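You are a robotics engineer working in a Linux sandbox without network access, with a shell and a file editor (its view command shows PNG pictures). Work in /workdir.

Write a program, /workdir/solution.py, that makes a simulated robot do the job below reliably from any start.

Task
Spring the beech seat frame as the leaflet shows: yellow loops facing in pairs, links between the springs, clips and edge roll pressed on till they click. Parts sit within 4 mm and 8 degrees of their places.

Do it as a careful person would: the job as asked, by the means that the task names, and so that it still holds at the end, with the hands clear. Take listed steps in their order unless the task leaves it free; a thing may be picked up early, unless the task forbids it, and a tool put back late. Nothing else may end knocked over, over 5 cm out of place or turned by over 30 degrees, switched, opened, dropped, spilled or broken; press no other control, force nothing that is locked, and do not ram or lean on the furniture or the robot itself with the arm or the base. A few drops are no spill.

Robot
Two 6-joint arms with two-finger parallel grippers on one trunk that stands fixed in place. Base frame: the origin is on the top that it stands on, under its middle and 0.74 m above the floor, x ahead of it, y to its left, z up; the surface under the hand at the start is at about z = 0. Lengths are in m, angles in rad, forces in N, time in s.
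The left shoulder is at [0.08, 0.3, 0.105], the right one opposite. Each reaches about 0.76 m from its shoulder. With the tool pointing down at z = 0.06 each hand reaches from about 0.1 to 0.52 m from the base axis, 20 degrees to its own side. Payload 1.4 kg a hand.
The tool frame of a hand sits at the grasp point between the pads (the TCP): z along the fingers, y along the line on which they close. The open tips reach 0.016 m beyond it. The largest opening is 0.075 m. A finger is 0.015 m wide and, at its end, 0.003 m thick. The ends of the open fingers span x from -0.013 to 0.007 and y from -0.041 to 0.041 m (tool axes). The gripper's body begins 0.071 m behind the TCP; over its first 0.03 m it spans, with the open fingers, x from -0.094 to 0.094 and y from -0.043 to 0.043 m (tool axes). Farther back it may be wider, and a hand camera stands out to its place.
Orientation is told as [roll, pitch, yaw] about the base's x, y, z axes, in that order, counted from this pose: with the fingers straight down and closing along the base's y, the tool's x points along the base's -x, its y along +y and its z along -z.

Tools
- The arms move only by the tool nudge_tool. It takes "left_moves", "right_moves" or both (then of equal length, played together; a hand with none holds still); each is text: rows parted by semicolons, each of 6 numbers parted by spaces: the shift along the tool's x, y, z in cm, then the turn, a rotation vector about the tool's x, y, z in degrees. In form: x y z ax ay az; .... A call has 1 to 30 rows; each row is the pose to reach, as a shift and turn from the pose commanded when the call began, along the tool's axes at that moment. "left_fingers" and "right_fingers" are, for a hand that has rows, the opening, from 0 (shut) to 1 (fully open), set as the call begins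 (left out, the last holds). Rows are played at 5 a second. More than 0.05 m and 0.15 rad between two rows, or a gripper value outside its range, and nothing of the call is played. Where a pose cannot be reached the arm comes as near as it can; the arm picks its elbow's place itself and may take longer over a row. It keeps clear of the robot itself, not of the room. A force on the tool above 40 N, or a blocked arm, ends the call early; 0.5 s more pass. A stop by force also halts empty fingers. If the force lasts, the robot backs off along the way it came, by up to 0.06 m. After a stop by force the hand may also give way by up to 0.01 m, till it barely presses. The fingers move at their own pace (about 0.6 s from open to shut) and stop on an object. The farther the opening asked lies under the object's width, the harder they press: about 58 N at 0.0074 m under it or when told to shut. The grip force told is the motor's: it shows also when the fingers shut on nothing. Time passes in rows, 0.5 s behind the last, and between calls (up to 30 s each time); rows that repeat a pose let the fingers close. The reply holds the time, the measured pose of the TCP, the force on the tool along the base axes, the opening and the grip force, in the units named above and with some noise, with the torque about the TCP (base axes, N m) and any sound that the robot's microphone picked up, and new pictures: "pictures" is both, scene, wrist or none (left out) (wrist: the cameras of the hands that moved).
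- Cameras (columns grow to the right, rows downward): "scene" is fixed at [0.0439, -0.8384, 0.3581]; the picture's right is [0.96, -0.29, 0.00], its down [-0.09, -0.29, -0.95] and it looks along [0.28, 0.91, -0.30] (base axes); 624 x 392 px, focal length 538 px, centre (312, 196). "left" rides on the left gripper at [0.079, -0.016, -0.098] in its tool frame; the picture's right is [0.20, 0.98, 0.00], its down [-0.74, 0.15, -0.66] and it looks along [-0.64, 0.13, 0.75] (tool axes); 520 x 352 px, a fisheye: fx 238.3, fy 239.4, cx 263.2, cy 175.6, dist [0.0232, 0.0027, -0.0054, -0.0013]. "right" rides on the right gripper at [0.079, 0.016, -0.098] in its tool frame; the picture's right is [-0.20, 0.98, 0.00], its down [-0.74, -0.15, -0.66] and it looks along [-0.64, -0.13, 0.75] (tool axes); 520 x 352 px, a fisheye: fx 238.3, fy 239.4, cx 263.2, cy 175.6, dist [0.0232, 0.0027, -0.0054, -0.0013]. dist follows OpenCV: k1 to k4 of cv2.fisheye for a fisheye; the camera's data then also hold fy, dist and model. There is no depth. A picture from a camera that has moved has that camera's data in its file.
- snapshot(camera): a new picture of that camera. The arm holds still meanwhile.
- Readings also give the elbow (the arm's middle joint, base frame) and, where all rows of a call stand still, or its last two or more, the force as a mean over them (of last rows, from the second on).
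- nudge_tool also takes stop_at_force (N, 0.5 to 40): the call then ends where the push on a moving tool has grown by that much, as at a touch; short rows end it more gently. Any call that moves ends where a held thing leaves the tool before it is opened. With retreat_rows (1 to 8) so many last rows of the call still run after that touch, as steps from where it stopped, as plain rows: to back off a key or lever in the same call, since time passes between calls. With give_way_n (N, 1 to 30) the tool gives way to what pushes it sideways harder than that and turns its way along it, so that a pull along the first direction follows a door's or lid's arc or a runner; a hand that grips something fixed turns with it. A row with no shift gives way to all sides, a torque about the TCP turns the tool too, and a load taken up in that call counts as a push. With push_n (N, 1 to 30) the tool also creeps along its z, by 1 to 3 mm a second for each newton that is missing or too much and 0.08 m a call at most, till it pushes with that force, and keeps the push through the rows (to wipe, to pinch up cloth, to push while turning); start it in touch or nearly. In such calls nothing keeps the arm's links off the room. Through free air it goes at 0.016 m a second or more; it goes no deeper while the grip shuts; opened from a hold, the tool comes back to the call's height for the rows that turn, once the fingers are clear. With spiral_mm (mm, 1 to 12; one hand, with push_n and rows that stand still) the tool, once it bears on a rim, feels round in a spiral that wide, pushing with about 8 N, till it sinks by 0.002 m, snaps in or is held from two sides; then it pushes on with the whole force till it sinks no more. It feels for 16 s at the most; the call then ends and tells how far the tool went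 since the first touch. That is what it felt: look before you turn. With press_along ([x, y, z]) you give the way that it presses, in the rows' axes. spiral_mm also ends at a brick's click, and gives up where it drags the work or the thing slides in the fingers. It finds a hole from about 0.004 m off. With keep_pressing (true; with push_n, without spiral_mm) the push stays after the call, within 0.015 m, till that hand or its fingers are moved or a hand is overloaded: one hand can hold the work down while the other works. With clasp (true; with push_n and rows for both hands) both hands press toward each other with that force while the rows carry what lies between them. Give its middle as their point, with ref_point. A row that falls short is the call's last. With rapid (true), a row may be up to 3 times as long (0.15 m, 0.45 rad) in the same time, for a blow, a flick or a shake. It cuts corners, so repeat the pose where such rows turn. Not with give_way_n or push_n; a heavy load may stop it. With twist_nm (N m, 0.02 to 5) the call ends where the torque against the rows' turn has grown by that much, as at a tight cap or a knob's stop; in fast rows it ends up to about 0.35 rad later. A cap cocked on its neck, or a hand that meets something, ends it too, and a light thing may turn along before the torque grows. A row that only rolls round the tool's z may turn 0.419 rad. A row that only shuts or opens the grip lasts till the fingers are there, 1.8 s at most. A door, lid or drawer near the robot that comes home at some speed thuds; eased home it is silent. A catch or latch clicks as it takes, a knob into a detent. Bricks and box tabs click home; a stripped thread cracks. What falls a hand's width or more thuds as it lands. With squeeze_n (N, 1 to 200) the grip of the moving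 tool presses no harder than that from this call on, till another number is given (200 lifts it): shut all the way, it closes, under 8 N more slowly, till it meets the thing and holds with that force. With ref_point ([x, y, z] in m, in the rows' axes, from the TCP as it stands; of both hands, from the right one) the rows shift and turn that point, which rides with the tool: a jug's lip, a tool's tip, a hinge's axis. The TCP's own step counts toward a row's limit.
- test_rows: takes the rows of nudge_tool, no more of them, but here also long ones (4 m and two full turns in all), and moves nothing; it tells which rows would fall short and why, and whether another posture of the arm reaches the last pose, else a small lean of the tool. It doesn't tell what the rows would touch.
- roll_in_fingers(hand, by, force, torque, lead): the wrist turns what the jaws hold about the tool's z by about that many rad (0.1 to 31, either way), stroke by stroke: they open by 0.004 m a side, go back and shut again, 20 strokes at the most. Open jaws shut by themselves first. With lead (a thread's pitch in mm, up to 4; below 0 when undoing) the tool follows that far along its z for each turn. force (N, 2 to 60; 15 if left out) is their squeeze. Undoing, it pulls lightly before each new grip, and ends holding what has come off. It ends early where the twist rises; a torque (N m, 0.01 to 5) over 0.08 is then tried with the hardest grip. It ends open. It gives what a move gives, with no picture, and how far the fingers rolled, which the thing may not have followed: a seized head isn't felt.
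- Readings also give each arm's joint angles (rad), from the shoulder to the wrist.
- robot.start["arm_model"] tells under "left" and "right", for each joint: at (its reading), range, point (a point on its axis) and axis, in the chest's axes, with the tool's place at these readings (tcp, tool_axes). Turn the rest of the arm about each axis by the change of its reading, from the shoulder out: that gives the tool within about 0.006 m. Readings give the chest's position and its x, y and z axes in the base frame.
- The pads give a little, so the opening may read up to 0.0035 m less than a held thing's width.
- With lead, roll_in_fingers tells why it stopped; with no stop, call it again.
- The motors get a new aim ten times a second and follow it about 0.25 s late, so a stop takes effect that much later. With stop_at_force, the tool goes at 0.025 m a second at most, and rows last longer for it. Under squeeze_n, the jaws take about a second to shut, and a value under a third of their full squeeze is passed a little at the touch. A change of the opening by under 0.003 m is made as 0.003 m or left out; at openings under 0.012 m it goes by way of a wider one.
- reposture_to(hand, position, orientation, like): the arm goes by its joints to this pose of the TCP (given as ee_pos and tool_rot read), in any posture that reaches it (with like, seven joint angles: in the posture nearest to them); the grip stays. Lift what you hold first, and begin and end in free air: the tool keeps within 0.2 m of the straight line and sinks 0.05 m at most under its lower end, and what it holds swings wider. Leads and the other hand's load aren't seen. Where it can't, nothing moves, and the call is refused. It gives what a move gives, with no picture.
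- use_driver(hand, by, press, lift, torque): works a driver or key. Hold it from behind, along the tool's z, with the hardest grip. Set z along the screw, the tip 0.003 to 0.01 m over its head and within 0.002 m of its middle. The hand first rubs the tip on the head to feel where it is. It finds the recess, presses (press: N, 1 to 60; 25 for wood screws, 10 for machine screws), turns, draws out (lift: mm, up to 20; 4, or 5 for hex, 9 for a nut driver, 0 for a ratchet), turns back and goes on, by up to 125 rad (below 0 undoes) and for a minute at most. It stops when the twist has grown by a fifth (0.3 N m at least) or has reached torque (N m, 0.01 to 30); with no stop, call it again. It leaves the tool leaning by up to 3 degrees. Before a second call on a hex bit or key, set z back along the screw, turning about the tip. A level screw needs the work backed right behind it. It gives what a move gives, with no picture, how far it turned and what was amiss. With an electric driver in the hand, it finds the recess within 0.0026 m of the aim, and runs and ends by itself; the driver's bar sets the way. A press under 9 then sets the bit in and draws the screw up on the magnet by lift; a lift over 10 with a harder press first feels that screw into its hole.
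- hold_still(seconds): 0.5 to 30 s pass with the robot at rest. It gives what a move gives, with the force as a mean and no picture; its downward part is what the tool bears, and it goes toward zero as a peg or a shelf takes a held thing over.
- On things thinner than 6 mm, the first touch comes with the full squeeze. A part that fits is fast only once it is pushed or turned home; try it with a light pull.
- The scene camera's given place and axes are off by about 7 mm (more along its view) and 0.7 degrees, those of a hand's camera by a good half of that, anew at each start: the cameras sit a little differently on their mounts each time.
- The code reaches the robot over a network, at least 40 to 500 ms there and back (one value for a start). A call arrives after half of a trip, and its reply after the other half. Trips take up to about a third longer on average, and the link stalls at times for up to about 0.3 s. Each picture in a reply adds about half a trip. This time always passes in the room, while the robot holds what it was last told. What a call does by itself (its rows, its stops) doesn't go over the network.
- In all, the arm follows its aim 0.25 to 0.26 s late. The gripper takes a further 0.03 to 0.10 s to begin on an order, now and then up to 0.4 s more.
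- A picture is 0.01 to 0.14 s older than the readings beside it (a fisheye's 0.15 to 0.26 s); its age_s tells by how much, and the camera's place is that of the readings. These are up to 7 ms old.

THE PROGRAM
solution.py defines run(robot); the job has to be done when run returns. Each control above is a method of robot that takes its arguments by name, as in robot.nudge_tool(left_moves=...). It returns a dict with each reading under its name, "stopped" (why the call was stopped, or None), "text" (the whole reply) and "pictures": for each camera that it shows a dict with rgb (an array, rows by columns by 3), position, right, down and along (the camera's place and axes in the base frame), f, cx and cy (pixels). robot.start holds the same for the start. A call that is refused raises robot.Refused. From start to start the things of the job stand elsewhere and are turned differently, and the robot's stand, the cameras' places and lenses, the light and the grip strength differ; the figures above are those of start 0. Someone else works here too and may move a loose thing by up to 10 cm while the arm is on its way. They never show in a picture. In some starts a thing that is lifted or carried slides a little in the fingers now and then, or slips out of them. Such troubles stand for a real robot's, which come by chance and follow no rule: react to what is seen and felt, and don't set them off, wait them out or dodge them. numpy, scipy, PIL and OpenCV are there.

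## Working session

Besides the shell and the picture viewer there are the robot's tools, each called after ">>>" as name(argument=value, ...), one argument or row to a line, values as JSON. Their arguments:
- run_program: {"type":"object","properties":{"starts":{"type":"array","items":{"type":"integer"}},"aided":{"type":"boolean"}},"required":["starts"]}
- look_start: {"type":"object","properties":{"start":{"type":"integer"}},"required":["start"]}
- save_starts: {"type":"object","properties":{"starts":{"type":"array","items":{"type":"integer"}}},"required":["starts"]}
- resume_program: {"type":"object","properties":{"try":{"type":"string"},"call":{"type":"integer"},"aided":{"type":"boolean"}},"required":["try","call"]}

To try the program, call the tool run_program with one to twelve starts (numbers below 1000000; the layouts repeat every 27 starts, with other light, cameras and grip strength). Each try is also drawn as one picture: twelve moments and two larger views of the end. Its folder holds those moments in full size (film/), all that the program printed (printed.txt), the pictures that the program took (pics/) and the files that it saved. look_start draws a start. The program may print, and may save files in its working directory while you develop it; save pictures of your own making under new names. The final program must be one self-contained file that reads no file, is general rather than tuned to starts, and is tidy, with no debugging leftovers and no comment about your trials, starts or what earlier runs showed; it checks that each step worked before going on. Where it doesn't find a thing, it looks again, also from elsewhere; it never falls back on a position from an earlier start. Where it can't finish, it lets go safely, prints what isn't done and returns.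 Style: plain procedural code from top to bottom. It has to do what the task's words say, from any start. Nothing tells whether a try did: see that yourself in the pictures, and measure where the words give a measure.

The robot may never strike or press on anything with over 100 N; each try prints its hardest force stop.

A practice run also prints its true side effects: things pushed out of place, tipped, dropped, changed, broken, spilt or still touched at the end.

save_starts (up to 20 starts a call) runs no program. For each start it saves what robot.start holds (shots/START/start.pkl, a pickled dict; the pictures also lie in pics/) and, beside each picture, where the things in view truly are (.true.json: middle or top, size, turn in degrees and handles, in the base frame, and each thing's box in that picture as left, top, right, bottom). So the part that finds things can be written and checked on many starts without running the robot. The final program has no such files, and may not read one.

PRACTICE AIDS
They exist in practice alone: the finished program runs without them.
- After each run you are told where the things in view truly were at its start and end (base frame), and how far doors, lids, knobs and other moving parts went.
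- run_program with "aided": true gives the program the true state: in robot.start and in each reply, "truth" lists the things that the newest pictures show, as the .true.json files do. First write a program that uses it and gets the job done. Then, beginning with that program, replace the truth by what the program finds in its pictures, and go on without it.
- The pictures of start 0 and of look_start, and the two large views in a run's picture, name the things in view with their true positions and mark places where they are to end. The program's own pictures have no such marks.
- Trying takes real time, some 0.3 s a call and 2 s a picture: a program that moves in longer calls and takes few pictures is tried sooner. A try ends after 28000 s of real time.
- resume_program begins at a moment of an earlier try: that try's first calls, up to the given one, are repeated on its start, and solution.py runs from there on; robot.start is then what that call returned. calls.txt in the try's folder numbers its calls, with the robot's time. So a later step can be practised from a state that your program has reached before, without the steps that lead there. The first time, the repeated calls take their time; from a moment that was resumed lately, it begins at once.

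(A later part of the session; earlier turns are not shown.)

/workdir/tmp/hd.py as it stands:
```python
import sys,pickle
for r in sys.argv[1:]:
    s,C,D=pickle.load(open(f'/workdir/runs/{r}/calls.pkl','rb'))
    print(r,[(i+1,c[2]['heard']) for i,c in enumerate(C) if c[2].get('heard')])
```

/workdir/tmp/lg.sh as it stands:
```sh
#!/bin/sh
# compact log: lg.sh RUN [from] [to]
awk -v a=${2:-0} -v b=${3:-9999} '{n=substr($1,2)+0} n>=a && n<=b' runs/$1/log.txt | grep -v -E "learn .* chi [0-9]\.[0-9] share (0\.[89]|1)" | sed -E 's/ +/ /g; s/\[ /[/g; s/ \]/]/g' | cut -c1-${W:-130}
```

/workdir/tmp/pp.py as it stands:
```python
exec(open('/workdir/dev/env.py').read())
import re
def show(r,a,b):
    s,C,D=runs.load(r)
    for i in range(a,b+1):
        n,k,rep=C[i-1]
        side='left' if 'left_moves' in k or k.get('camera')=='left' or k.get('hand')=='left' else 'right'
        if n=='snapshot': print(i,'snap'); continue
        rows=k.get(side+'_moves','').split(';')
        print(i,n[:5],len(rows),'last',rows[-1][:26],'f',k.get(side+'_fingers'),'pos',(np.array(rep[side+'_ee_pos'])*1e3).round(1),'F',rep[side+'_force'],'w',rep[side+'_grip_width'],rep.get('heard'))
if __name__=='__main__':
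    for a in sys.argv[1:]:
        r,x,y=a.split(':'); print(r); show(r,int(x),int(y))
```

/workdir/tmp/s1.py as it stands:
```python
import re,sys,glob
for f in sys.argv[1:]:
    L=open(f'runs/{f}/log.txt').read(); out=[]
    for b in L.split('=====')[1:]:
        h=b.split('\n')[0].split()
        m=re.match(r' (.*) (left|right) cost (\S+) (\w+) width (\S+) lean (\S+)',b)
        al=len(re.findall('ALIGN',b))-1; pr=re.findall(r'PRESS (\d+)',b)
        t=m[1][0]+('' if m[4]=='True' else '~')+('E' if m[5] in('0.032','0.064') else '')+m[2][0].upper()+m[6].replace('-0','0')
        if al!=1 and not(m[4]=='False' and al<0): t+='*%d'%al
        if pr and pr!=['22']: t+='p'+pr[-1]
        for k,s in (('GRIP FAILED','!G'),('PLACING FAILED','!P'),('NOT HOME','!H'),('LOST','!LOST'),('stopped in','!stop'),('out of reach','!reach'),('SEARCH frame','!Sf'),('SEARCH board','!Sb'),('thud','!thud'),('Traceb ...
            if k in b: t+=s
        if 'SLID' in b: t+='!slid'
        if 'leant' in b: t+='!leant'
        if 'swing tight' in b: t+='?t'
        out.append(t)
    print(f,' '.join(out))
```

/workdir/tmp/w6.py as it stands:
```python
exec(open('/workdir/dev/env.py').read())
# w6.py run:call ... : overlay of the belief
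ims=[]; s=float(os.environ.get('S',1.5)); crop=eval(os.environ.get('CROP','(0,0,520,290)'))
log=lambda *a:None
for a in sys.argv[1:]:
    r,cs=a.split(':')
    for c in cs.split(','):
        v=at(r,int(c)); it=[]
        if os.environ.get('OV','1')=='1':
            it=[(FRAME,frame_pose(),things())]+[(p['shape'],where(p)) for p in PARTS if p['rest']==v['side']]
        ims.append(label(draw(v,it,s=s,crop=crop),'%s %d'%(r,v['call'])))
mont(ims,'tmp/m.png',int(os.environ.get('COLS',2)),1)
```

>>> run_program(
  starts=[16,26,30,22,33,34,35,40,45,47,38,39],
)

```text
start 16: the program ran to its end; ended at 1181 s after 430 calls; force stops 0; side effects: none; picture: runs/025_start16/film.png
truly, at the start (base frame, m): beech seat frame middle [0.423, 0.12, 0.022], turned -93.0 degrees; zigzag spring middle [0.207, 0.461, 0.01], turned -28.0 degrees; zigzag spring middle [0.355, 0.5, 0.01], turned 0.0 degrees; zigzag spring middle [0.433, 0.479, 0.01], turned -1.0 degrees; zigzag spring middle [0.526, 0.447, 0.01], turned 1.0 degrees; spring link middle [0.527, -0.196, 0.01], turned -89.0 degrees; spring link middle [0.543, -0.284, 0.01], turned -109.0 degrees; spring link middle [0.431, -0.237, 0.01], turned -82.0 degrees; spring link middle [0.598, -0.202, 0.01], turned -109.0 degrees; spring clip middle [0.273, -0.22, 0.019], turned -80.0 degrees; spring clip middle [0.281, -0.265, 0.019], turned -80.0 degrees; spring clip middle [0.288, -0.311, 0.019], turned -80.0 degrees; spring clip middle [0.296, -0.356, 0.019], turned -80.0 degrees; spring clip middle [0.328, -0.21, 0.019], turned -80.0 degrees; spring clip middle [0.336, -0.256, 0.019], turned -80.0 degrees; spring clip middle [0.344, -0.301, 0.019], turned -80.0 degrees
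truly, at the end (base frame, m): beech seat frame middle [0.423, 0.12, 0.022], turned -93.0 degrees; zigzag spring middle [0.437, 0.211, 0.038], turned -93.0 degrees; zigzag spring middle [0.434, 0.15, 0.038], turned 87.0 degrees; zigzag spring middle [0.432, 0.09, 0.038], turned -93.0 degrees; zigzag spring middle [0.43, 0.028, 0.038], turned 87.0 degrees; spring link middle [0.408, 0.121, 0.048], turned -93.0 degrees; spring link middle [0.436, 0.18, 0.048], turned -93.0 degrees; spring link middle [0.431, 0.06, 0.048], turned -92.0 degrees; spring link middle [0.459, 0.12, 0.048], turned -93.0 degrees; spring clip middle [0.327, 0.218, 0.031], turned -93.0 degrees; spring clip middle [0.544, 0.146, 0.031], turned -93.0 degrees; spring clip middle [0.324, 0.156, 0.031], turned 87.0 degrees; spring clip middle [0.547, 0.208, 0.031], turned -93.0 degrees; spring clip middle [0.321, 0.094, 0.031], turned -92.0 degrees; spring clip middle [0.539, 0.022, 0.031], turned -93.0 degrees; edge roll middle [0.287, 0.127, 0.045], turned 87.0 degrees

start 26: the program ran to its end; ended at 967 s after 374 calls; force stops 0; side effects: none; picture: runs/025_start26/film.png
truly, at the start (base frame, m): beech seat frame middle [0.309, 0.076, 0.022], turned -84.0 degrees; zigzag spring middle [0.199, 0.403, 0.01], turned -5.0 degrees; zigzag spring middle [0.284, 0.4, 0.01], turned 4.0 degrees; zigzag spring middle [0.356, 0.434, 0.01], turned 2.0 degrees; zigzag spring middle [0.439, 0.406, 0.01], turned 7.0 degrees; spring link middle [0.343, -0.262, 0.01], turned -84.0 degrees; spring link middle [0.367, -0.363, 0.01], turned -59.0 degrees; spring link middle [0.437, -0.249, 0.01], turned -78.0 degrees; spring link middle [0.497, -0.303, 0.01], turned -85.0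 degrees; spring clip middle [0.165, -0.273, 0.019], turned -69.0 degrees; spring clip middle [0.182, -0.316, 0.019], turned -69.0 degrees; spring clip middle [0.198, -0.359, 0.019], turned -69.0 degrees; spring clip middle [0.215, -0.402, 0.019], turned -69.0 degrees; spring clip middle [0.217, -0.253, 0.019], turned -69.0 degrees; spring clip middle [0.252, -0.286, 0.019], turned -50.0 degrees; spring clip middle [0.251, -0.338, 0.019], turned -69.0 degrees
truly, at the end (base frame, m): beech seat frame middle [0.309, 0.076, 0.022], turned -84.0 degrees; zigzag spring middle [0.322, 0.048, 0.038], turned -84.0 degrees; zigzag spring middle [0.329, -0.015, 0.038], turned 96.0 degrees; zigzag spring middle [0.309, 0.169, 0.038], turned -84.0 degrees; zigzag spring middle [0.316, 0.107, 0.038], turned 96.0 degrees; spring link middle [0.313, 0.139, 0.048], turned -85.0 degrees; spring link middle [0.326, 0.017, 0.048], turned 95.0 degrees; spring link middle [0.294, 0.075, 0.048], turned -84.0 degrees; spring link middle [0.343, 0.082, 0.048], turned 96.0 degrees; spring clip middle [0.212, 0.035, 0.031], turned 96.0 degrees; spring clip middle [0.206, 0.096, 0.031], turned 96.0 degrees; spring clip middle [0.2, 0.158, 0.031], turned 96.0 degrees; spring clip middle [0.218, -0.027, 0.031], turned -84.0 degrees; spring clip middle [0.419, 0.18, 0.031], turned -85.0 degrees; spring clip middle [0.425, 0.119, 0.031], turned -84.0 degrees; spring clip middle [0.438, -0.005, 0.031], turned -85.0 degrees

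start 30: the program ran to its end; ended at 428 s after 159 calls; force stops 0; side effects: none; picture: runs/025_start30/film.png
truly, at the start (base frame, m): beech seat frame middle [0.345, 0.027, 0.022], turned -91.0 degrees; zigzag spring middle [0.153, 0.339, 0.01], turned 0.0 degrees; zigzag spring middle [0.299, 0.374, 0.01], turned 12.0 degrees; zigzag spring middle [0.397, 0.348, 0.01], turned -5.0 degrees; zigzag spring middle [0.498, 0.416, 0.01], turned 8.0 degrees; spring link middle [0.367, -0.301, 0.01], turned 156.0 degrees; spring link middle [0.555, -0.373, 0.01], turned -88.0 degrees; spring link middle [0.596, -0.237, 0.01], turned -85.0 degrees; spring link middle [0.493, -0.283, 0.01], turned -68.0 degrees; spring clip middle [0.208, -0.269, 0.019], turned -111.0 degrees; spring clip middle [0.192, -0.312, 0.019], turned -111.0 degrees; spring clip middle [0.176, -0.355, 0.019], turned -111.0 degrees; spring clip middle [0.159, -0.398, 0.019], turned -111.0 degrees; spring clip middle [0.261, -0.289, 0.019], turned -111.0 degrees; spring clip middle [0.244, -0.332, 0.019], turned -111.0 degrees; spring clip middle [0.228, -0.375, 0.019], turned -111.0 degrees
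truly, at the end (base frame, m): beech seat frame middle [0.345, 0.027, 0.022], turned -91.0 degrees; zigzag spring middle [0.203, 0.515, 0.021], turned -37.0 degrees; zigzag spring middle [0.353, -0.003, 0.038], turned -90.0 degrees; zigzag spring middle [0.354, 0.121, 0.038], turned -91.0 degrees; zigzag spring middle [0.355, 0.057, 0.038], turned 89.0 degrees; spring link middle [0.367, -0.301, 0.01], turned 156.0 degrees; spring link middle [0.555, -0.373, 0.01], turned -88.0 degrees; spring link middle [0.596, -0.237, 0.01], turned -85.0 degrees; spring link middle [0.493, -0.283, 0.01], turned -68.0 degrees; spring clip middle [0.208, -0.269, 0.019], turned -111.0 degrees; spring clip middle [0.192, -0.312, 0.019], turned -111.0 degrees; spring clip middle [0.176, -0.355, 0.019], turned -111.0 degrees; spring clip middle [0.159, -0.398, 0.019], turned -111.0 degrees; spring clip middle [0.261, -0.289, 0.019], turned -111.0 degrees; spring clip middle [0.244, -0.332, 0.019], turned -111.0 degrees; spring clip middle [0.228, -0.375, 0.019], turned -111.0 degrees
Not done: the spring at x = 0.093, y = 0.000 on the frame.
Not done: the clip at x = -0.093, y = -0.110 on the frame.
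Not done: the clip at x = -0.093, y = 0.110 on the frame.
Not done: the clip at x = -0.031, y = -0.110 on the frame.
Not done: the clip at x = -0.031, y = 0.110 on the frame.
Not done: the clip at x = 0.031, y = -0.110 on the frame.
Not done: the clip at x = 0.031, y = 0.110 on the frame.
Not done: the clip at x = 0.093, y = -0.110 on the frame.
Not done: the clip at x = 0.093, y = 0.110 on the frame.
Not done: the link at x = -0.062, y = 0.000 on the frame.
Not done: the link at x = 0.062, y = 0.000 on the frame.
Not done: the link at x = 0.000, y = -0.025 on the frame.
Not done: the link at x = 0.000, y = 0.025 on the frame.
Not done: the edge roll at x = 0.000, y = -0.146 on the frame.

start 22: the program ran to its end; ended at 1054 s after 356 calls; force stops 0; side effects: none; picture: runs/025_start22/film.png
truly, at the start (base frame, m): beech seat frame middle [0.359, 0.123, 0.022], turned -96.0 degrees; zigzag spring middle [0.178, 0.459, 0.01], turned 12.0 degrees; zigzag spring middle [0.331, 0.478, 0.01], turned -14.0 degrees; zigzag spring middle [0.428, 0.507, 0.01], turned -3.0 degrees; zigzag spring middle [0.505, 0.491, 0.01], turned 4.0 degrees; spring link middle [0.407, -0.148, 0.01], turned -25.0 degrees; spring link middle [0.392, -0.285, 0.01], turned -91.0 degrees; spring link middle [0.556, -0.185, 0.01], turned -60.0 degrees; spring link middle [0.483, -0.295, 0.01], turned -110.0 degrees; spring clip middle [0.213, -0.16, 0.019], turned -79.0 degrees; spring clip middle [0.222, -0.205, 0.019], turned -79.0 degrees; spring clip middle [0.231, -0.25, 0.019], turned -79.0 degrees; spring clip middle [0.24, -0.295, 0.019], turned -79.0 degrees; spring clip middle [0.267, -0.149, 0.019], turned -79.0 degrees; spring clip middle [0.276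, -0.194, 0.019], turned -79.0 degrees; spring clip middle [0.286, -0.239, 0.019], turned -79.0 degrees
truly, at the end (base frame, m): beech seat frame middle [0.359, 0.123, 0.022], turned -96.0 degrees; zigzag spring middle [0.379, 0.213, 0.038], turned -96.0 degrees; zigzag spring middle [0.362, 0.029, 0.038], turned 84.0 degrees; zigzag spring middle [0.368, 0.092, 0.038], turned -96.0 degrees; zigzag spring middle [0.373, 0.152, 0.038], turned 84.0 degrees; spring link middle [0.347, 0.125, 0.048], turned 85.0 degrees; spring link middle [0.363, 0.061, 0.048], turned -96.0 degrees; spring link middle [0.395, 0.119, 0.048], turned 84.0 degrees; spring link middle [0.375, 0.182, 0.048], turned -95.0 degrees; spring clip middle [0.269, 0.225, 0.031], turned -96.0 degrees; spring clip middle [0.263, 0.164, 0.031], turned -96.0 degrees; spring clip middle [0.257, 0.102, 0.031], turned 84.0 degrees; spring clip middle [0.488, 0.203, 0.031], turned -95.0 degrees; spring clip middle [0.482, 0.142, 0.031], turned -96.0 degrees; spring clip middle [0.47, 0.018, 0.031], turned -96.0 degrees; spring clip middle [0.25, 0.04, 0.031], turned -96.0 degrees

start 33: the program ran to its end; ended at 1144 s after 396 calls; force stops 0; side effects: none; picture: runs/025_start33/film.png
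truly, at the start (base frame, m): beech seat frame middle [0.286, 0.267, 0.022], turned -88.0 degrees; zigzag spring middle [0.167, 0.593, 0.01], turned 12.0 degrees; zigzag spring middle [0.268, 0.588, 0.01], turned 7.0 degrees; zigzag spring middle [0.36, 0.574, 0.01], turned 3.0 degrees; zigzag spring middle [0.444, 0.567, 0.01], turned -1.0 degrees; spring link middle [0.346, -0.059, 0.01], turned -113.0 degrees; spring link middle [0.336, -0.204, 0.01], turned -102.0 degrees; spring link middle [0.563, -0.067, 0.01], turned 40.0 degrees; spring link middle [0.44, -0.122, 0.01], turned -133.0 degrees; spring clip middle [0.19, -0.049, 0.019], turned -113.0 degrees; spring clip middle [0.172, -0.091, 0.019], turned -113.0 degrees; spring clip middle [0.154, -0.133, 0.019], turned -113.0 degrees; spring clip middle [0.136, -0.176, 0.019], turned -113.0 degrees; spring clip middle [0.223, -0.113, 0.019], turned -113.0 degrees; spring clip middle [0.205, -0.156, 0.019], turned -113.0 degrees; spring clip middle [0.187, -0.198, 0.019], turned -113.0 degrees
truly, at the end (base frame, m): beech seat frame middle [0.315, 0.283, 0.022], turned -91.0 degrees; zigzag spring middle [0.326, 0.374, 0.038], turned -91.0 degrees; zigzag spring middle [0.324, 0.252, 0.038], turned -91.0 degrees; zigzag spring middle [0.324, 0.191, 0.038], turned 89.0 degrees; zigzag spring middle [0.325, 0.313, 0.038], turned 89.0 degrees; spring link middle [0.326, 0.343, 0.048], turned -91.0 degrees; spring link middle [0.325, 0.222, 0.048], turned -91.0 degrees; spring link middle [0.3, 0.283, 0.048], turned -91.0 degrees; spring link middle [0.349, 0.281, 0.048], turned -91.0 degrees; spring clip middle [0.216, 0.378, 0.031], turned 89.0 degrees; spring clip middle [0.213, 0.192, 0.031],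 turned -91.0 degrees; spring clip middle [0.214, 0.254, 0.031], turned -91.0 degrees; spring clip middle [0.437, 0.374, 0.031], turned -91.0 degrees; spring clip middle [0.436, 0.312, 0.031], turned -91.0 degrees; spring clip middle [0.435, 0.25, 0.031], turned -91.0 degrees; spring clip middle [0.215, 0.316, 0.031], turned -91.0 degrees

start 34: the program ran to its end; ended at 1013 s after 398 calls; force stops 0; side effects: none; picture: runs/025_start34/film.png
truly, at the start (base frame, m): beech seat frame middle [0.367, 0.252, 0.022], turned -93.0 degrees; zigzag spring middle [0.209, 0.589, 0.01], turned 5.0 degrees; zigzag spring middle [0.319, 0.564, 0.01], turned -20.0 degrees; zigzag spring middle [0.432, 0.594, 0.01], turned 2.0 degrees; zigzag spring middle [0.6, 0.654, 0.01], turned 14.0 degrees; spring link middle [0.359, -0.099, 0.01], turned -75.0 degrees; spring link middle [0.531, -0.188, 0.01], turned -94.0 degrees; spring link middle [0.563, -0.05, 0.01], turned 132.0 degrees; spring link middle [0.427, -0.223, 0.01], turned -48.0 degrees; spring clip middle [0.18, -0.079, 0.019], turned -64.0 degrees; spring clip middle [0.2, -0.121, 0.019], turned -64.0 degrees; spring clip middle [0.22, -0.162, 0.019], turned -64.0 degrees; spring clip middle [0.24, -0.203, 0.019], turned -64.0 degrees; spring clip middle [0.231, -0.055, 0.019], turned -64.0 degrees; spring clip middle [0.251, -0.096, 0.019], turned -64.0 degrees; spring clip middle [0.271, -0.138, 0.019], turned -64.0 degrees
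truly, at the end (base frame, m): beech seat frame middle [0.367, 0.252, 0.022], turned -93.0 degrees; zigzag spring middle [0.384, 0.345, 0.038], turned -94.0 degrees; zigzag spring middle [0.374, 0.221, 0.038], turned -94.0 degrees; zigzag spring middle [0.378, 0.283, 0.038], turned 86.0 degrees; zigzag spring middle [0.371, 0.158, 0.038], turned 87.0 degrees; spring link middle [0.38, 0.315, 0.048], turned 86.0 degrees; spring link middle [0.372, 0.189, 0.048], turned -94.0 degrees; spring link middle [0.351, 0.254, 0.048], turned 87.0 degrees; spring link middle [0.4, 0.25, 0.048], turned -94.0 degrees; spring clip middle [0.489, 0.276, 0.031], turned 87.0 degrees; spring clip middle [0.493, 0.338, 0.031], turned 87.0 degrees; spring clip middle [0.273, 0.351, 0.031], turned 87.0 degrees; spring clip middle [0.261, 0.166, 0.031], turned -94.0 degrees; spring clip middle [0.485, 0.214, 0.031], turned 87.0 degrees; spring clip middle [0.265, 0.228, 0.031], turned 87.0 degrees; spring clip middle [0.269, 0.29, 0.031], turned -94.0 degrees

start 35: the program ran to its end; ended at 1136 s after 439 calls; force stops 0; side effects: none; picture: runs/025_start35/film.png
truly, at the start (base frame, m): beech seat frame middle [0.308, 0.037, 0.022], turned -84.0 degrees; zigzag spring middle [0.238, 0.393, 0.01], turned 15.0 degrees; zigzag spring middle [0.344, 0.386, 0.01], turned 3.0 degrees; zigzag spring middle [0.419, 0.365, 0.01], turned 0.0 degrees; zigzag spring middle [0.523, 0.351, 0.01], turned -7.0 degrees; spring link middle [0.446, -0.305, 0.01], turned -97.0 degrees; spring link middle [0.375, -0.411, 0.01], turned 108.0 degrees; spring link middle [0.397, -0.289, 0.01], turned -112.0 degrees; spring link middle [0.519, -0.388, 0.01], turned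 -77.0 degrees; spring clip middle [0.213, -0.276, 0.019], turned -116.0 degrees; spring clip middle [0.193, -0.317, 0.019], turned -116.0 degrees; spring clip middle [0.172, -0.358, 0.019], turned -116.0 degrees; spring clip middle [0.152, -0.4, 0.019], turned -116.0 degrees; spring clip middle [0.263, -0.301, 0.019], turned -116.0 degrees; spring clip middle [0.243, -0.342, 0.019], turned -116.0 degrees; spring clip middle [0.223, -0.383, 0.019], turned -116.0 degrees
truly, at the end (base frame, m): beech seat frame middle [0.296, 0.04, 0.022], turned -81.0 degrees; zigzag spring middle [0.302, 0.07, 0.038], turned 99.0 degrees; zigzag spring middle [0.291, 0.132, 0.038], turned -81.0 degrees; zigzag spring middle [0.311, 0.01, 0.038], turned -81.0 degrees; zigzag spring middle [0.322, -0.052, 0.038], turned 98.0 degrees; spring link middle [0.281, 0.037, 0.048], turned -82.0 degrees; spring link middle [0.298, 0.101, 0.048], turned -81.0 degrees; spring link middle [0.316, -0.021, 0.048], turned -80.0 degrees; spring link middle [0.331, 0.043, 0.048], turned 99.0 degrees; spring clip middle [0.41, 0.089, 0.031], turned -81.0 degrees; spring clip middle [0.429, -0.034, 0.031], turned 99.0 degrees; spring clip middle [0.183, 0.116, 0.031], turned 99.0 degrees; spring clip middle [0.211, -0.068, 0.031], turned 99.0 degrees; spring clip middle [0.192, 0.055, 0.031], turned -81.0 degrees; spring clip middle [0.401, 0.15, 0.031], turned -81.0 degrees; spring clip middle [0.202, -0.006, 0.031], turned -81.0 degrees

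start 40: the program ran to its end; ended at 1194 s after 476 calls; force stops 0; side effects: none; picture: runs/025_start40/film.png
truly, at the start (base frame, m): beech seat frame middle [0.39, 0.144, 0.022], turned -87.0 degrees; zigzag spring middle [0.243, 0.443, 0.01], turned -11.0 degrees; zigzag spring middle [0.347, 0.491, 0.01], turned 5.0 degrees; zigzag spring middle [0.425, 0.509, 0.01], turned 1.0 degrees; zigzag spring middle [0.51, 0.475, 0.01], turned -5.0 degrees; spring link middle [0.413, -0.193, 0.01], turned -86.0 degrees; spring link middle [0.551, -0.275, 0.01], turned -107.0 degrees; spring link middle [0.591, -0.144, 0.01], turned -117.0 degrees; spring link middle [0.459, -0.329, 0.01], turned 88.0 degrees; spring clip middle [0.3, -0.201, 0.019], turned -97.0 degrees; spring clip middle [0.294, -0.246, 0.019], turned -97.0 degrees; spring clip middle [0.289, -0.292, 0.019], turned -97.0 degrees; spring clip middle [0.283, -0.338, 0.019], turned -97.0 degrees; spring clip middle [0.356, -0.207, 0.019], turned -97.0 degrees; spring clip middle [0.35, -0.253, 0.019], turned -97.0 degrees; spring clip middle [0.345, -0.299, 0.019], turned -97.0 degrees
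truly, at the end (base frame, m): beech seat frame middle [0.39, 0.144, 0.022], turned -87.0 degrees; zigzag spring middle [0.401, 0.115, 0.038], turned -87.0 degrees; zigzag spring middle [0.395, 0.237, 0.038], turned -86.0 degrees; zigzag spring middle [0.397, 0.175, 0.038], turned 93.0 degrees; zigzag spring middle [0.404, 0.053, 0.038], turned 94.0 degrees; spring link middle [0.403, 0.083, 0.048], turned -87.0 degrees; spring link middle [0.425, 0.147, 0.048], turned -87.0 degrees; spring link middle [0.397, 0.205, 0.048], turned -87.0 degrees; spring link middle [0.374, 0.144, 0.048], turned -87.0 degrees; spring clip middle [0.512, 0.12, 0.031], turned -87.0 degrees; spring clip middle [0.508, 0.182, 0.031], turned -87.0 degrees; spring clip middle [0.284, 0.231, 0.031], turned -87.0 degrees; spring clip middle [0.504, 0.244, 0.031], turned -87.0 degrees; spring clip middle [0.288, 0.169, 0.031], turned -87.0 degrees; spring clip middle [0.292, 0.107, 0.031], turned -86.0 degrees; spring clip middle [0.296, 0.045, 0.031], turned -86.0 degrees

start 45: the program ran to its end; ended at 949 s after 362 calls; force stops 0; side effects: none; picture: runs/025_start45/film.png
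truly, at the start (base frame, m): beech seat frame middle [0.336, 0.138, 0.022], turned -91.0 degrees; zigzag spring middle [0.269, 0.482, 0.01], turned -4.0 degrees; zigzag spring middle [0.349, 0.482, 0.01], turned 0.0 degrees; zigzag spring middle [0.433, 0.451, 0.01], turned 0.0 degrees; zigzag spring middle [0.507, 0.444, 0.01], turned -5.0 degrees; spring link middle [0.409, -0.17, 0.01], turned -76.0 degrees; spring link middle [0.567, -0.238, 0.01], turned -82.0 degrees; spring link middle [0.535, -0.105, 0.01], turned 72.0 degrees; spring link middle [0.437, -0.337, 0.01], turned -80.0 degrees; spring clip middle [0.193, -0.172, 0.019], turned -66.0 degrees; spring clip middle [0.212, -0.214, 0.019], turned -66.0 degrees; spring clip middle [0.231, -0.256, 0.019], turned -66.0 degrees; spring clip middle [0.25, -0.298, 0.019], turned -66.0 degrees; spring clip middle [0.245, -0.149, 0.019], turned -66.0 degrees; spring clip middle [0.263, -0.191, 0.019], turned -66.0 degrees; spring clip middle [0.282, -0.233, 0.019], turned -66.0 degrees
truly, at the end (base frame, m): beech seat frame middle [0.336, 0.138, 0.022], turned -91.0 degrees; zigzag spring middle [0.347, 0.229, 0.038], turned -91.0 degrees; zigzag spring middle [0.346, 0.168, 0.038], turned 90.0 degrees; zigzag spring middle [0.346, 0.108, 0.038], turned -91.0 degrees; zigzag spring middle [0.345, 0.045, 0.038], turned 89.0 degrees; spring link middle [0.347, 0.076, 0.048], turned 89.0 degrees; spring link middle [0.32, 0.138, 0.048], turned -90.0 degrees; spring link middle [0.348, 0.2, 0.048], turned 88.0 degrees; spring link middle [0.372, 0.138, 0.048], turned 89.0 degrees; spring clip middle [0.237, 0.232, 0.031], turned -91.0 degrees; spring clip middle [0.456, 0.105, 0.031], turned -91.0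 degrees; spring clip middle [0.236, 0.17, 0.031], turned 89.0 degrees; spring clip middle [0.235, 0.108, 0.031], turned 89.0 degrees; spring clip middle [0.457, 0.229, 0.031], turned -91.0 degrees; spring clip middle [0.456, 0.167, 0.031], turned -91.0 degrees; spring clip middle [0.455, 0.043, 0.031], turned -91.0 degrees

start 47: the program ran to its end; ended at 1120 s after 411 calls; force stops 1, the hardest at 40 N; side effects: none; picture: runs/025_start47/film.png
truly, at the start (base frame, m): beech seat frame middle [0.331, 0.212, 0.022], turned -173.0 degrees; zigzag spring middle [0.101, 0.529, 0.01], turned 7.0 degrees; zigzag spring middle [0.248, 0.561, 0.01], turned 27.0 degrees; zigzag spring middle [0.374, 0.6, 0.01], turned 1.0 degrees; zigzag spring middle [0.46, 0.585, 0.01], turned 8.0 degrees; spring link middle [0.353, -0.092, 0.01], turned -98.0 degrees; spring link middle [0.515, -0.133, 0.01], turned 72.0 degrees; spring link middle [0.424, -0.071, 0.01], turned 133.0 degrees; spring link middle [0.44, -0.232, 0.01], turned -112.0 degrees; spring clip middle [0.16, -0.071, 0.019], turned -72.0 degrees; spring clip middle [0.174, -0.115, 0.019], turned -72.0 degrees; spring clip middle [0.188, -0.159, 0.019], turned -72.0 degrees; spring clip middle [0.202, -0.203, 0.019], turned -72.0 degrees; spring clip middle [0.213, -0.054, 0.019], turned -72.0 degrees; spring clip middle [0.227, -0.098, 0.019], turned -72.0 degrees; spring clip middle [0.241, -0.142, 0.019], turned -72.0 degrees
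truly, at the end (base frame, m): beech seat frame middle [0.331, 0.212, 0.022], turned -173.0 degrees; zigzag spring middle [0.423, 0.213, 0.038], turned -173.0 degrees; zigzag spring middle [0.3, 0.198, 0.038], turned -173.0 degrees; zigzag spring middle [0.362, 0.205, 0.038], turned 7.0 degrees; zigzag spring middle [0.239, 0.191, 0.038], turned 6.0 degrees; spring link middle [0.392, 0.21, 0.048], turned 6.0 degrees; spring link middle [0.329, 0.227, 0.048], turned 7.0 degrees; spring link middle [0.27, 0.195, 0.048], turned -173.0 degrees; spring link middle [0.334, 0.178, 0.048], turned 7.0 degrees; spring clip middle [0.35, 0.315, 0.031], turned 6.0 degrees; spring clip middle [0.375, 0.096, 0.031], turned 6.0 degrees; spring clip middle [0.288, 0.308, 0.031], turned 7.0 degrees; spring clip middle [0.252, 0.082, 0.031], turned -173.0 degrees; spring clip middle [0.411, 0.322, 0.031], turned 6.0 degrees; spring clip middle [0.437, 0.103, 0.031], turned 6.0 degrees; spring clip middle [0.227, 0.301, 0.031], turned 6.0 degrees

start 38: the program ran to its end; ended at 950 s after 361 calls; force stops 0; side effects: none; picture: runs/025_start38/film.png
truly, at the start (base frame, m): beech seat frame middle [0.32, 0.029, 0.022], turned 82.0 degrees; zigzag spring middle [0.259, 0.396, 0.01], turned -6.0 degrees; zigzag spring middle [0.332, 0.361, 0.01], turned 0.0 degrees; zigzag spring middle [0.405, 0.337, 0.01], turned 4.0 degrees; zigzag spring middle [0.5, 0.362, 0.01], turned 4.0 degrees; spring link middle [0.352, -0.304, 0.01], turned -113.0 degrees; spring link middle [0.559, -0.319, 0.01], turned -77.0 degrees; spring link middle [0.55, -0.175, 0.01], turned -99.0 degrees; spring link middle [0.468, -0.337, 0.01], turned -124.0 degrees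; spring clip middle [0.205, -0.294, 0.019], turned -95.0 degrees; spring clip middle [0.201, -0.34, 0.019], turned -95.0 degrees; spring clip middle [0.198, -0.386, 0.019], turned -95.0 degrees; spring clip middle [0.194, -0.431, 0.019], turned -95.0 degrees; spring clip middle [0.261, -0.298, 0.019], turned -95.0 degrees; spring clip middle [0.257, -0.344, 0.019], turned -95.0 degrees; spring clip middle [0.254, -0.39, 0.019], turned -95.0 degrees
truly, at the end (base frame, m): beech seat frame middle [0.32, 0.029, 0.022], turned 82.0 degrees; zigzag spring middle [0.315, 0.06, 0.038], turned 82.0 degrees; zigzag spring middle [0.323, 0.122, 0.038], turned -97.0 degrees; zigzag spring middle [0.298, -0.063, 0.038], turned 82.0 degrees; zigzag spring middle [0.307, -0.001, 0.038], turned -98.0 degrees; spring link middle [0.302, -0.031, 0.048], turned -98.0 degrees; spring link middle [0.286, 0.032, 0.048], turned -98.0 degrees; spring link middle [0.335, 0.027, 0.048], turned -97.0 degrees; spring link middle [0.32, 0.092, 0.048], turned -98.0 degrees; spring clip middle [0.213, 0.137, 0.031], turned -98.0 degrees; spring clip middle [0.432, 0.107, 0.031], turned 82.0 degrees; spring clip middle [0.205, 0.075, 0.031], turned 82.0 degrees; spring clip middle [0.415, -0.015, 0.031], turned -98.0 degrees; spring clip middle [0.189, -0.048, 0.031], turned -97.0 degrees; spring clip middle [0.197, 0.014, 0.031], turned 82.0 degrees; spring clip middle [0.424, 0.046, 0.031], turned -98.0 degrees

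start 39: the program ran to its end; ended at 1056 s after 428 calls; force stops 0; side effects: none; picture: runs/025_start39/film.png
truly, at the start (base frame, m): beech seat frame middle [0.317, 0.186, 0.022], turned -80.0 degrees; zigzag spring middle [0.217, 0.534, 0.01], turned 11.0 degrees; zigzag spring middle [0.319, 0.554, 0.01], turned 9.0 degrees; zigzag spring middle [0.419, 0.509, 0.01], turned -1.0 degrees; zigzag spring middle [0.574, 0.513, 0.01], turned 37.0 degrees; spring link middle [0.533, -0.107, 0.01], turned -81.0 degrees; spring link middle [0.387, -0.237, 0.01], turned -117.0 degrees; spring link middle [0.397, -0.146, 0.01], turned -63.0 degrees; spring link middle [0.514, -0.229, 0.01], turned -118.0 degrees; spring clip middle [0.248, -0.104, 0.019], turned -118.0 degrees; spring clip middle [0.226, -0.145, 0.019], turned -118.0 degrees; spring clip middle [0.204, -0.185, 0.019], turned -118.0 degrees; spring clip middle [0.183, -0.226, 0.019], turned -118.0 degrees; spring clip middle [0.297, -0.13, 0.019], turned -118.0 degrees; spring clip middle [0.275, -0.171, 0.019], turned -118.0 degrees; spring clip middle [0.254, -0.212, 0.019], turned -118.0 degrees
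truly, at the end (base frame, m): beech seat frame middle [0.317, 0.186, 0.022], turned -80.0 degrees; zigzag spring middle [0.31, 0.279, 0.038], turned -80.0 degrees; zigzag spring middle [0.321, 0.216, 0.038], turned 100.0 degrees; zigzag spring middle [0.332, 0.158, 0.038], turned -80.0 degrees; zigzag spring middle [0.342, 0.097, 0.038], turned 100.0 degrees; spring link middle [0.301, 0.183, 0.048], turned -80.0 degrees; spring link middle [0.338, 0.128, 0.048], turned -80.0 degrees; spring link middle [0.316, 0.247, 0.048], turned -80.0 degrees; spring link middle [0.35, 0.193, 0.048], turned -80.0 degrees; spring clip middle [0.419, 0.299, 0.031], turned -79.0 degrees; spring clip middle [0.429, 0.238, 0.031], turned -80.0 degrees; spring clip middle [0.44, 0.177, 0.031], turned -80.0 degrees; spring clip middle [0.223, 0.138, 0.031], turned 100.0 degrees; spring clip middle [0.202, 0.26, 0.031], turned 100.0 degrees; spring clip middle [0.451, 0.116, 0.031], turned -80.0 degrees; spring clip middle [0.212, 0.199, 0.031], turned -80.0 degrees
```

```bash
cd /workdir
python3 tmp/s1.py $(ls runs | grep ^025); python3 tmp/hd.py $(ls runs | grep ^025) | sed -E "s/\([0-9]+, 'snap'\)/s/g"; W=170 tmp/lg.sh 025_start30 40 200 | grep -v "learn" | tail -60
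```

```text
025_start16 sL10 sL0 s~L15 sL15 sL-5 c~R5 cL15 c~R5 cL25 c~R5 cL20*3 cR35*2 cEL30*2 cR-15*2 cR15 cR5 l~R10 lL-5 lR25*2 lR40*2 lR30 eR15p29
025_start22 sL5 sL0 sL-20 sL10 cEL25 cEL25*2 cEL15*2 cER20 cR25 cEL15 cR-10 cR0 lL30*-1!G lR40 lR15 lR30 lR25 eR15p29
025_start26 sL10 sL5 s~L10 sL5 s~L0 sL15 cR-35*2!reach cR-35*2 cR35 cEL35 cR25*2 cR-15*2 cR15 cR0 lR25 lR10 lR20 lR15 eR5p29
025_start30 sL10 sL0 s~L-40!G s~L-40!G s~L-40!G s~L-35!P!LOST s~L10 sL5
025_start33 sL0 sL0 sL0 sL10?t c~L25?t cL-25 cEL20!reach cEL0 cL15 cL10 cL10 cL5 cL5?t lR35 lL10?t l~R25?t lL5?t l~R5!G?t lEL20?t eR35*2?t
025_start34 sL0*2 sL0*2 s~L45 sL0 sL15?t cEL25?t cER20?t cEL15?t cEL15 cL10 cL0 cL10 cL10?t lR40 lL15?t l~ER30?t lL0?t l~R0?t lL0?t eL0
025_start35 sL10 sL0 s~L0 sL5 s~L10 sL15 c~R0 cL5 cER30 cR-30*3 cER-10*3 cER25 cER-10 cR5*2 cR0 lR20*2 lR10 lR15 lR10 eR0p29 lR10 lL5
025_start38 s~L0 sL10 sL-10 sL10 sL0 cR-25 cR25*2 cER15 cR15*2 cR10 cR-5*2 cR0 cR0*2 lR20 lR10 lER20 lER20 eR25
025_start39 sL0 sL0 sL0 s~L25 sL0 sL-5 sL0?t cEL-30?t cEL30*-1!G?t cER25 cL25*2?t cR-20?t cL20?t cL15 cL10 cR10?t lL25?t lR25?t lR30?t lR40?t eR15?t lL0
025_start40 sL10 sL0 s~L15 sL10 sL5 c~R15*3 cL10 c~R15 cL25 c~R15 cL15 c~R15 cL0 cEL30 cER25*2 cR20 cR15*2 l~R35!G l~R-30!G l~R35 lL-5?t lR30 l~R-15!G lR45*2 lR35 eL15*-1!P!LOST!stop eL15
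025_start45 sL5 sL0 s~L15 sL5 sL-5 cEL25 cEL25 cR25 cER20 cEL15 cEL15 cR-10*3 cR5 lR40 lR15*2 lER35 lR30*2 eL5
025_start47 s~L0 sL0 sL0 sL10 sL0?t cER10 cR15*2 cL-10*-1!G!stop?t cL-10 cL5 cL0*3 cL0 cL0 cL0?t lL15?t lL10 l~R15!G?t l~R30!G l~R30 lL0?t l~R0?t lL0?t eL0p29
025_start16 [s, s, s, s, s, s, s, s, s]
025_start22 [s, s, s, (155, 'pop'), s, s, s, s, s, s, s]
025_start26 [s, s, s, s, s, s, s, s, s]
025_start30 []
025_start33 [s, s, s, s, s, s, s, s, s]
025_start34 [s, s, s, s, s, s, s, s, s]
025_start35 [s, s, s, s, s, s, s, s, s]
025_start38 [s, s, s, s, s, s, s, s, s]
025_start39 [s, s, s, s, s, s, s, s, s]
025_start40 [s, s, s, s, s, s, s, s, s]
025_start45 [s, s, s, s, s, s, s, s, s]
025_start47 [s, s, s, s, s, s, s, s, s]
[44] sure spring [0.29 0.373 0.206] 0 0.67 0.92
[44] found spring [0.49 0.415 0.13] 0.44
[44] sure spring [0.49 0.415 0.13] 0 0.44 0.94
[44] ===== spring left cost 0.2 True width 0.0285 lean 10 at [-0. 0.] [0.29 0.373 0.206] [0.031 0.] 
[46] track spring 0.97 194 3
[48] GRIP spring left off [0.1 -0.1 0.6 1.3 2.1 0.1] width 0.0275
[52] held (0.96, 171, [0.2, 0.0, -0.6, 0.5, -13.7, 1.8])
[52] ALIGN depth -24.2 [-3.6 -3.4 28.7 -7.4 5.1 -5.1] [0. 0.]
[54] held (0.9, 161, [-0.0, -0.1, -0.2, -1.4, -23.0, 1.9])
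[54] ALIGN depth 4.6 [-1.1 -1.1 -0.1 2.8 -8. 3.8] [0. 0.]
[57] relocate 0.96 192 [-0.7 -0.1 -0.5 -2.6 -6.6 1.8]
[57] ===== spring left cost 0.0 True width 0.0285 lean -0 at [-0. 0.] [0.388 0.347 -0.085] [-0.093 0.] 
[61] track spring 0.98 192 3
[63] GRIP spring left off [0.7 1. 1.1 -2. 1.2 -2.3] width 0.0275
[66] held (0.97, 176, [-0.2, 0.0, -0.9, -0.7, -13.3, -2.2])
[66] ALIGN depth -26.9 [0.5 -0.9 31.4 -0.6 -7.2 0.6] [0. 0.]
[68] held (0.93, 168, [-0.4, -0.1, -0.7, -0.5, -22.8, -2.8])
[68] ALIGN depth 4.5 [-1.2 -1. -0. 0.7 -7.2 -1.7] [0. 0.]
[71] relocate 0.99 198 [0.1 -0.4 0.1 -2.1 -4.1 -2.2]
[71] FIND frame
[75] relocate 0.88 107 [-0.7 1.2 -1.2 7.7 -2.9 0.9]
[75] relocate 0.87 169 [0.1 1.1 -1.1 7. 14.3 -0.7]
[75] ===== spring left cost 10.7 False width 0.0285 lean -40 at [-0. 0.02] [0.143 0.339 -0.005] [-0.031 0.] 
[77] track spring 0.99 164 3
[78] BLOCKED [-7.5 -0.3 4.8 -3.7 -23.6 -10.5]
[79] GRIP FAILED
[79] ===== spring left cost 11.7 False width 0.0285 lean -40 at [-0. 0.02] [0.146 0.337 -0.014] [-0.031 0.] 
[81] track spring 0.98 175 4
[82] BLOCKED [-7.7 0.7 5. -1.4 -27.4 -10.3]
[83] GRIP FAILED
[83] ===== spring left cost 12.7 False width 0.0285 lean -40 at [-0. 0.02] [0.142 0.338 -0.022] [-0.031 0.] 
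[85] track spring 0.99 176 4
[86] BLOCKED [-7.9 0.3 4.7 -0.8 -24. -11.7]
[87] GRIP FAILED
[87] ===== spring left cost 15.8 False width 0.0285 lean -35 at [-0. 0.05] [0.138 0.337 -0.022] [-0.031 0.] 
[89] track spring 0.99 181 5
[91] GRIP spring left off [1. 0.1 0.1 0.7 1.2 -0.] width 0.0275
[92] swing 4
[93] PLACING FAILED
[93] LOST spring [0.2144 0.4999 0.0386] 0.0031
[95] SEARCH spring [0.2144 0.4999]
[105] sure spring [0.494 0.413 0.131] 5 0.67 0.95
[109] sure spring [0.492 0.413 0.126] 3 0.79 0.98
[111] sure spring [0.493 0.412 0.119] 1 0.83 0.97
[113] sure spring [0.492 0.412 0.129] 1 0.87 0.93
[130] ===== spring left cost 2.7 False width 0.0285 lean 10 at [-0. 0.] [0.492 0.412 0.129] [-0.031 0.] 
[133] track spring 0.98 196 1
[135] GRIP spring left off [0.6 1.3 0.6 -1.4 4.2 0.8] width 0.0275
[138] held (0.95, 172, [0.6, -0.1, -0.0, -1.5, -14.8, -1.8])
[141] ===== spring left cost 0.0 True width 0.0285 lean 5 at [0. -0.] [0.403 0.444 2.14] [-0.031 0.] 
[146] track spring 0.99 190 1
[148] GRIP spring left off [0.1 -0.4 0.8 3. 0.3 0.9] width 0.0275
[151] held (0.93, 153, [-2.3, 0.1, -0.8, 7.6, -12.9, 2.3])
[151] ALIGN depth -27.5 [-0.9 1.6 32. 12.5 6.4 -4.] [0. 0.]
[153] held (0.87, 142, [-2.3, -0.0, -0.4, 15.1, -6.3, 1.8])
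[153] ALIGN depth 4.8 [-0.4 0. -0.3 0.2 -6.3 -1.4] [0. 0.]
[156] relocate 0.96 182 [0.1 0.5 -0.1 0. 1.4 1.2]
[156] STUCK
[156] STUCK
[156] STUCK
```

```bash
cd /workdir && python3 tmp/pp.py 025_start30:76:95; S=1 COLS=3 CROP="(0,0,520,352)" python3 tmp/w6.py 025_start30:77,89,97,99,101,103
```

```text
025_start30
76 nudge 29 last  13.4214 34.0975 5.6169 -0 f 0.5666666666666668 pos [149.  366.8  56.2] F [1.7, 0.1, -1.2] w 0.0425 None
77 snap
78 nudge 16 last  -2.4030 -0.0430 2.5203 -0 f None pos [150.2 366.1  29.9] F [0.0, -0.7, 3.7] w 0.0425 None
79 nudge 6 last  2.8605 -0.0532 -3.2679 0. f None pos [152.1 367.1  64.2] F [5.1, 0.7, -1.8] w 0.0425 None
80 nudge 14 last  -0.7507 -0.0079 0.5213 -0 f 0.5666666666666668 pos [153.3 366.1  56.8] F [-1.5, -1.3, -0.1] w 0.0425 None
81 snap
82 nudge 17 last  -1.8405 0.0342 2.9514 -0. f None pos [146.8 365.1  30.4] F [2.1, 0.0, 3.9] w 0.0425 None
83 nudge 7 last  2.8574 -0.1594 -3.2951 0. f None pos [147.5 365.9  64.7] F [-0.2, 1.0, -2.2] w 0.0425 None
84 nudge 14 last  -0.7697 0.0963 0.5583 -0. f 0.5666666666666668 pos [150.3 365.7  56.6] F [0.2, 0.6, 0.1] w 0.0425 None
85 snap
86 nudge 17 last  -1.7664 -0.0262 3.0039 0. f None pos [142.2 364.9  30.3] F [0.5, 0.1, 3.3] w 0.0425 None
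87 nudge 6 last  2.8813 -0.1099 -3.2614 0. f None pos [144.8 365.3  63.4] F [2.4, 1.0, -0.7] w 0.0425 None
88 nudge 22 last  -0.8393 2.6105 0.8543 -0. f 0.5666666666666668 pos [145.2 390.6  53.3] F [-1.1, 0.0, -0.2] w 0.0425 None
89 snap
90 nudge 16 last  -1.4982 -0.0501 3.1442 0. f None pos [141.2 389.9  17.8] F [-1.5, 0.5, -0.1] w 0.0425 None
91 nudge 5 last  0.0000 0.0000 0.0000 0.00 f 0.0 pos [141.1 390.   17.9] F [-0.8, -0.3, 0.6] w 0.0275 None
92 nudge 6 last  1.8051 -0.0361 -2.9435 -0 f None pos [140.2 393.1  54.5] F [2.8, 0.3, 0.5] w 0.0031 None
93 nudge 22 last  -8.3882 15.3031 -6.2312 - f None pos [256.4 535.6  60.7] F [-0.8, -0.5, 0.3] w 0.0031 None
94 nudge 5 last  0.0000 0.0000 0.0000 0.00 f 0.5 pos [256.3 535.6  60. ] F [-1.2, 0.4, 1.7] w 0.0371 None
95 nudge 7 last  2.0758 0.0923 -3.1736 -0. f None pos [258.1 537.   92. ] F [0.1, -0.8, -1.2] w 0.0371 None
```

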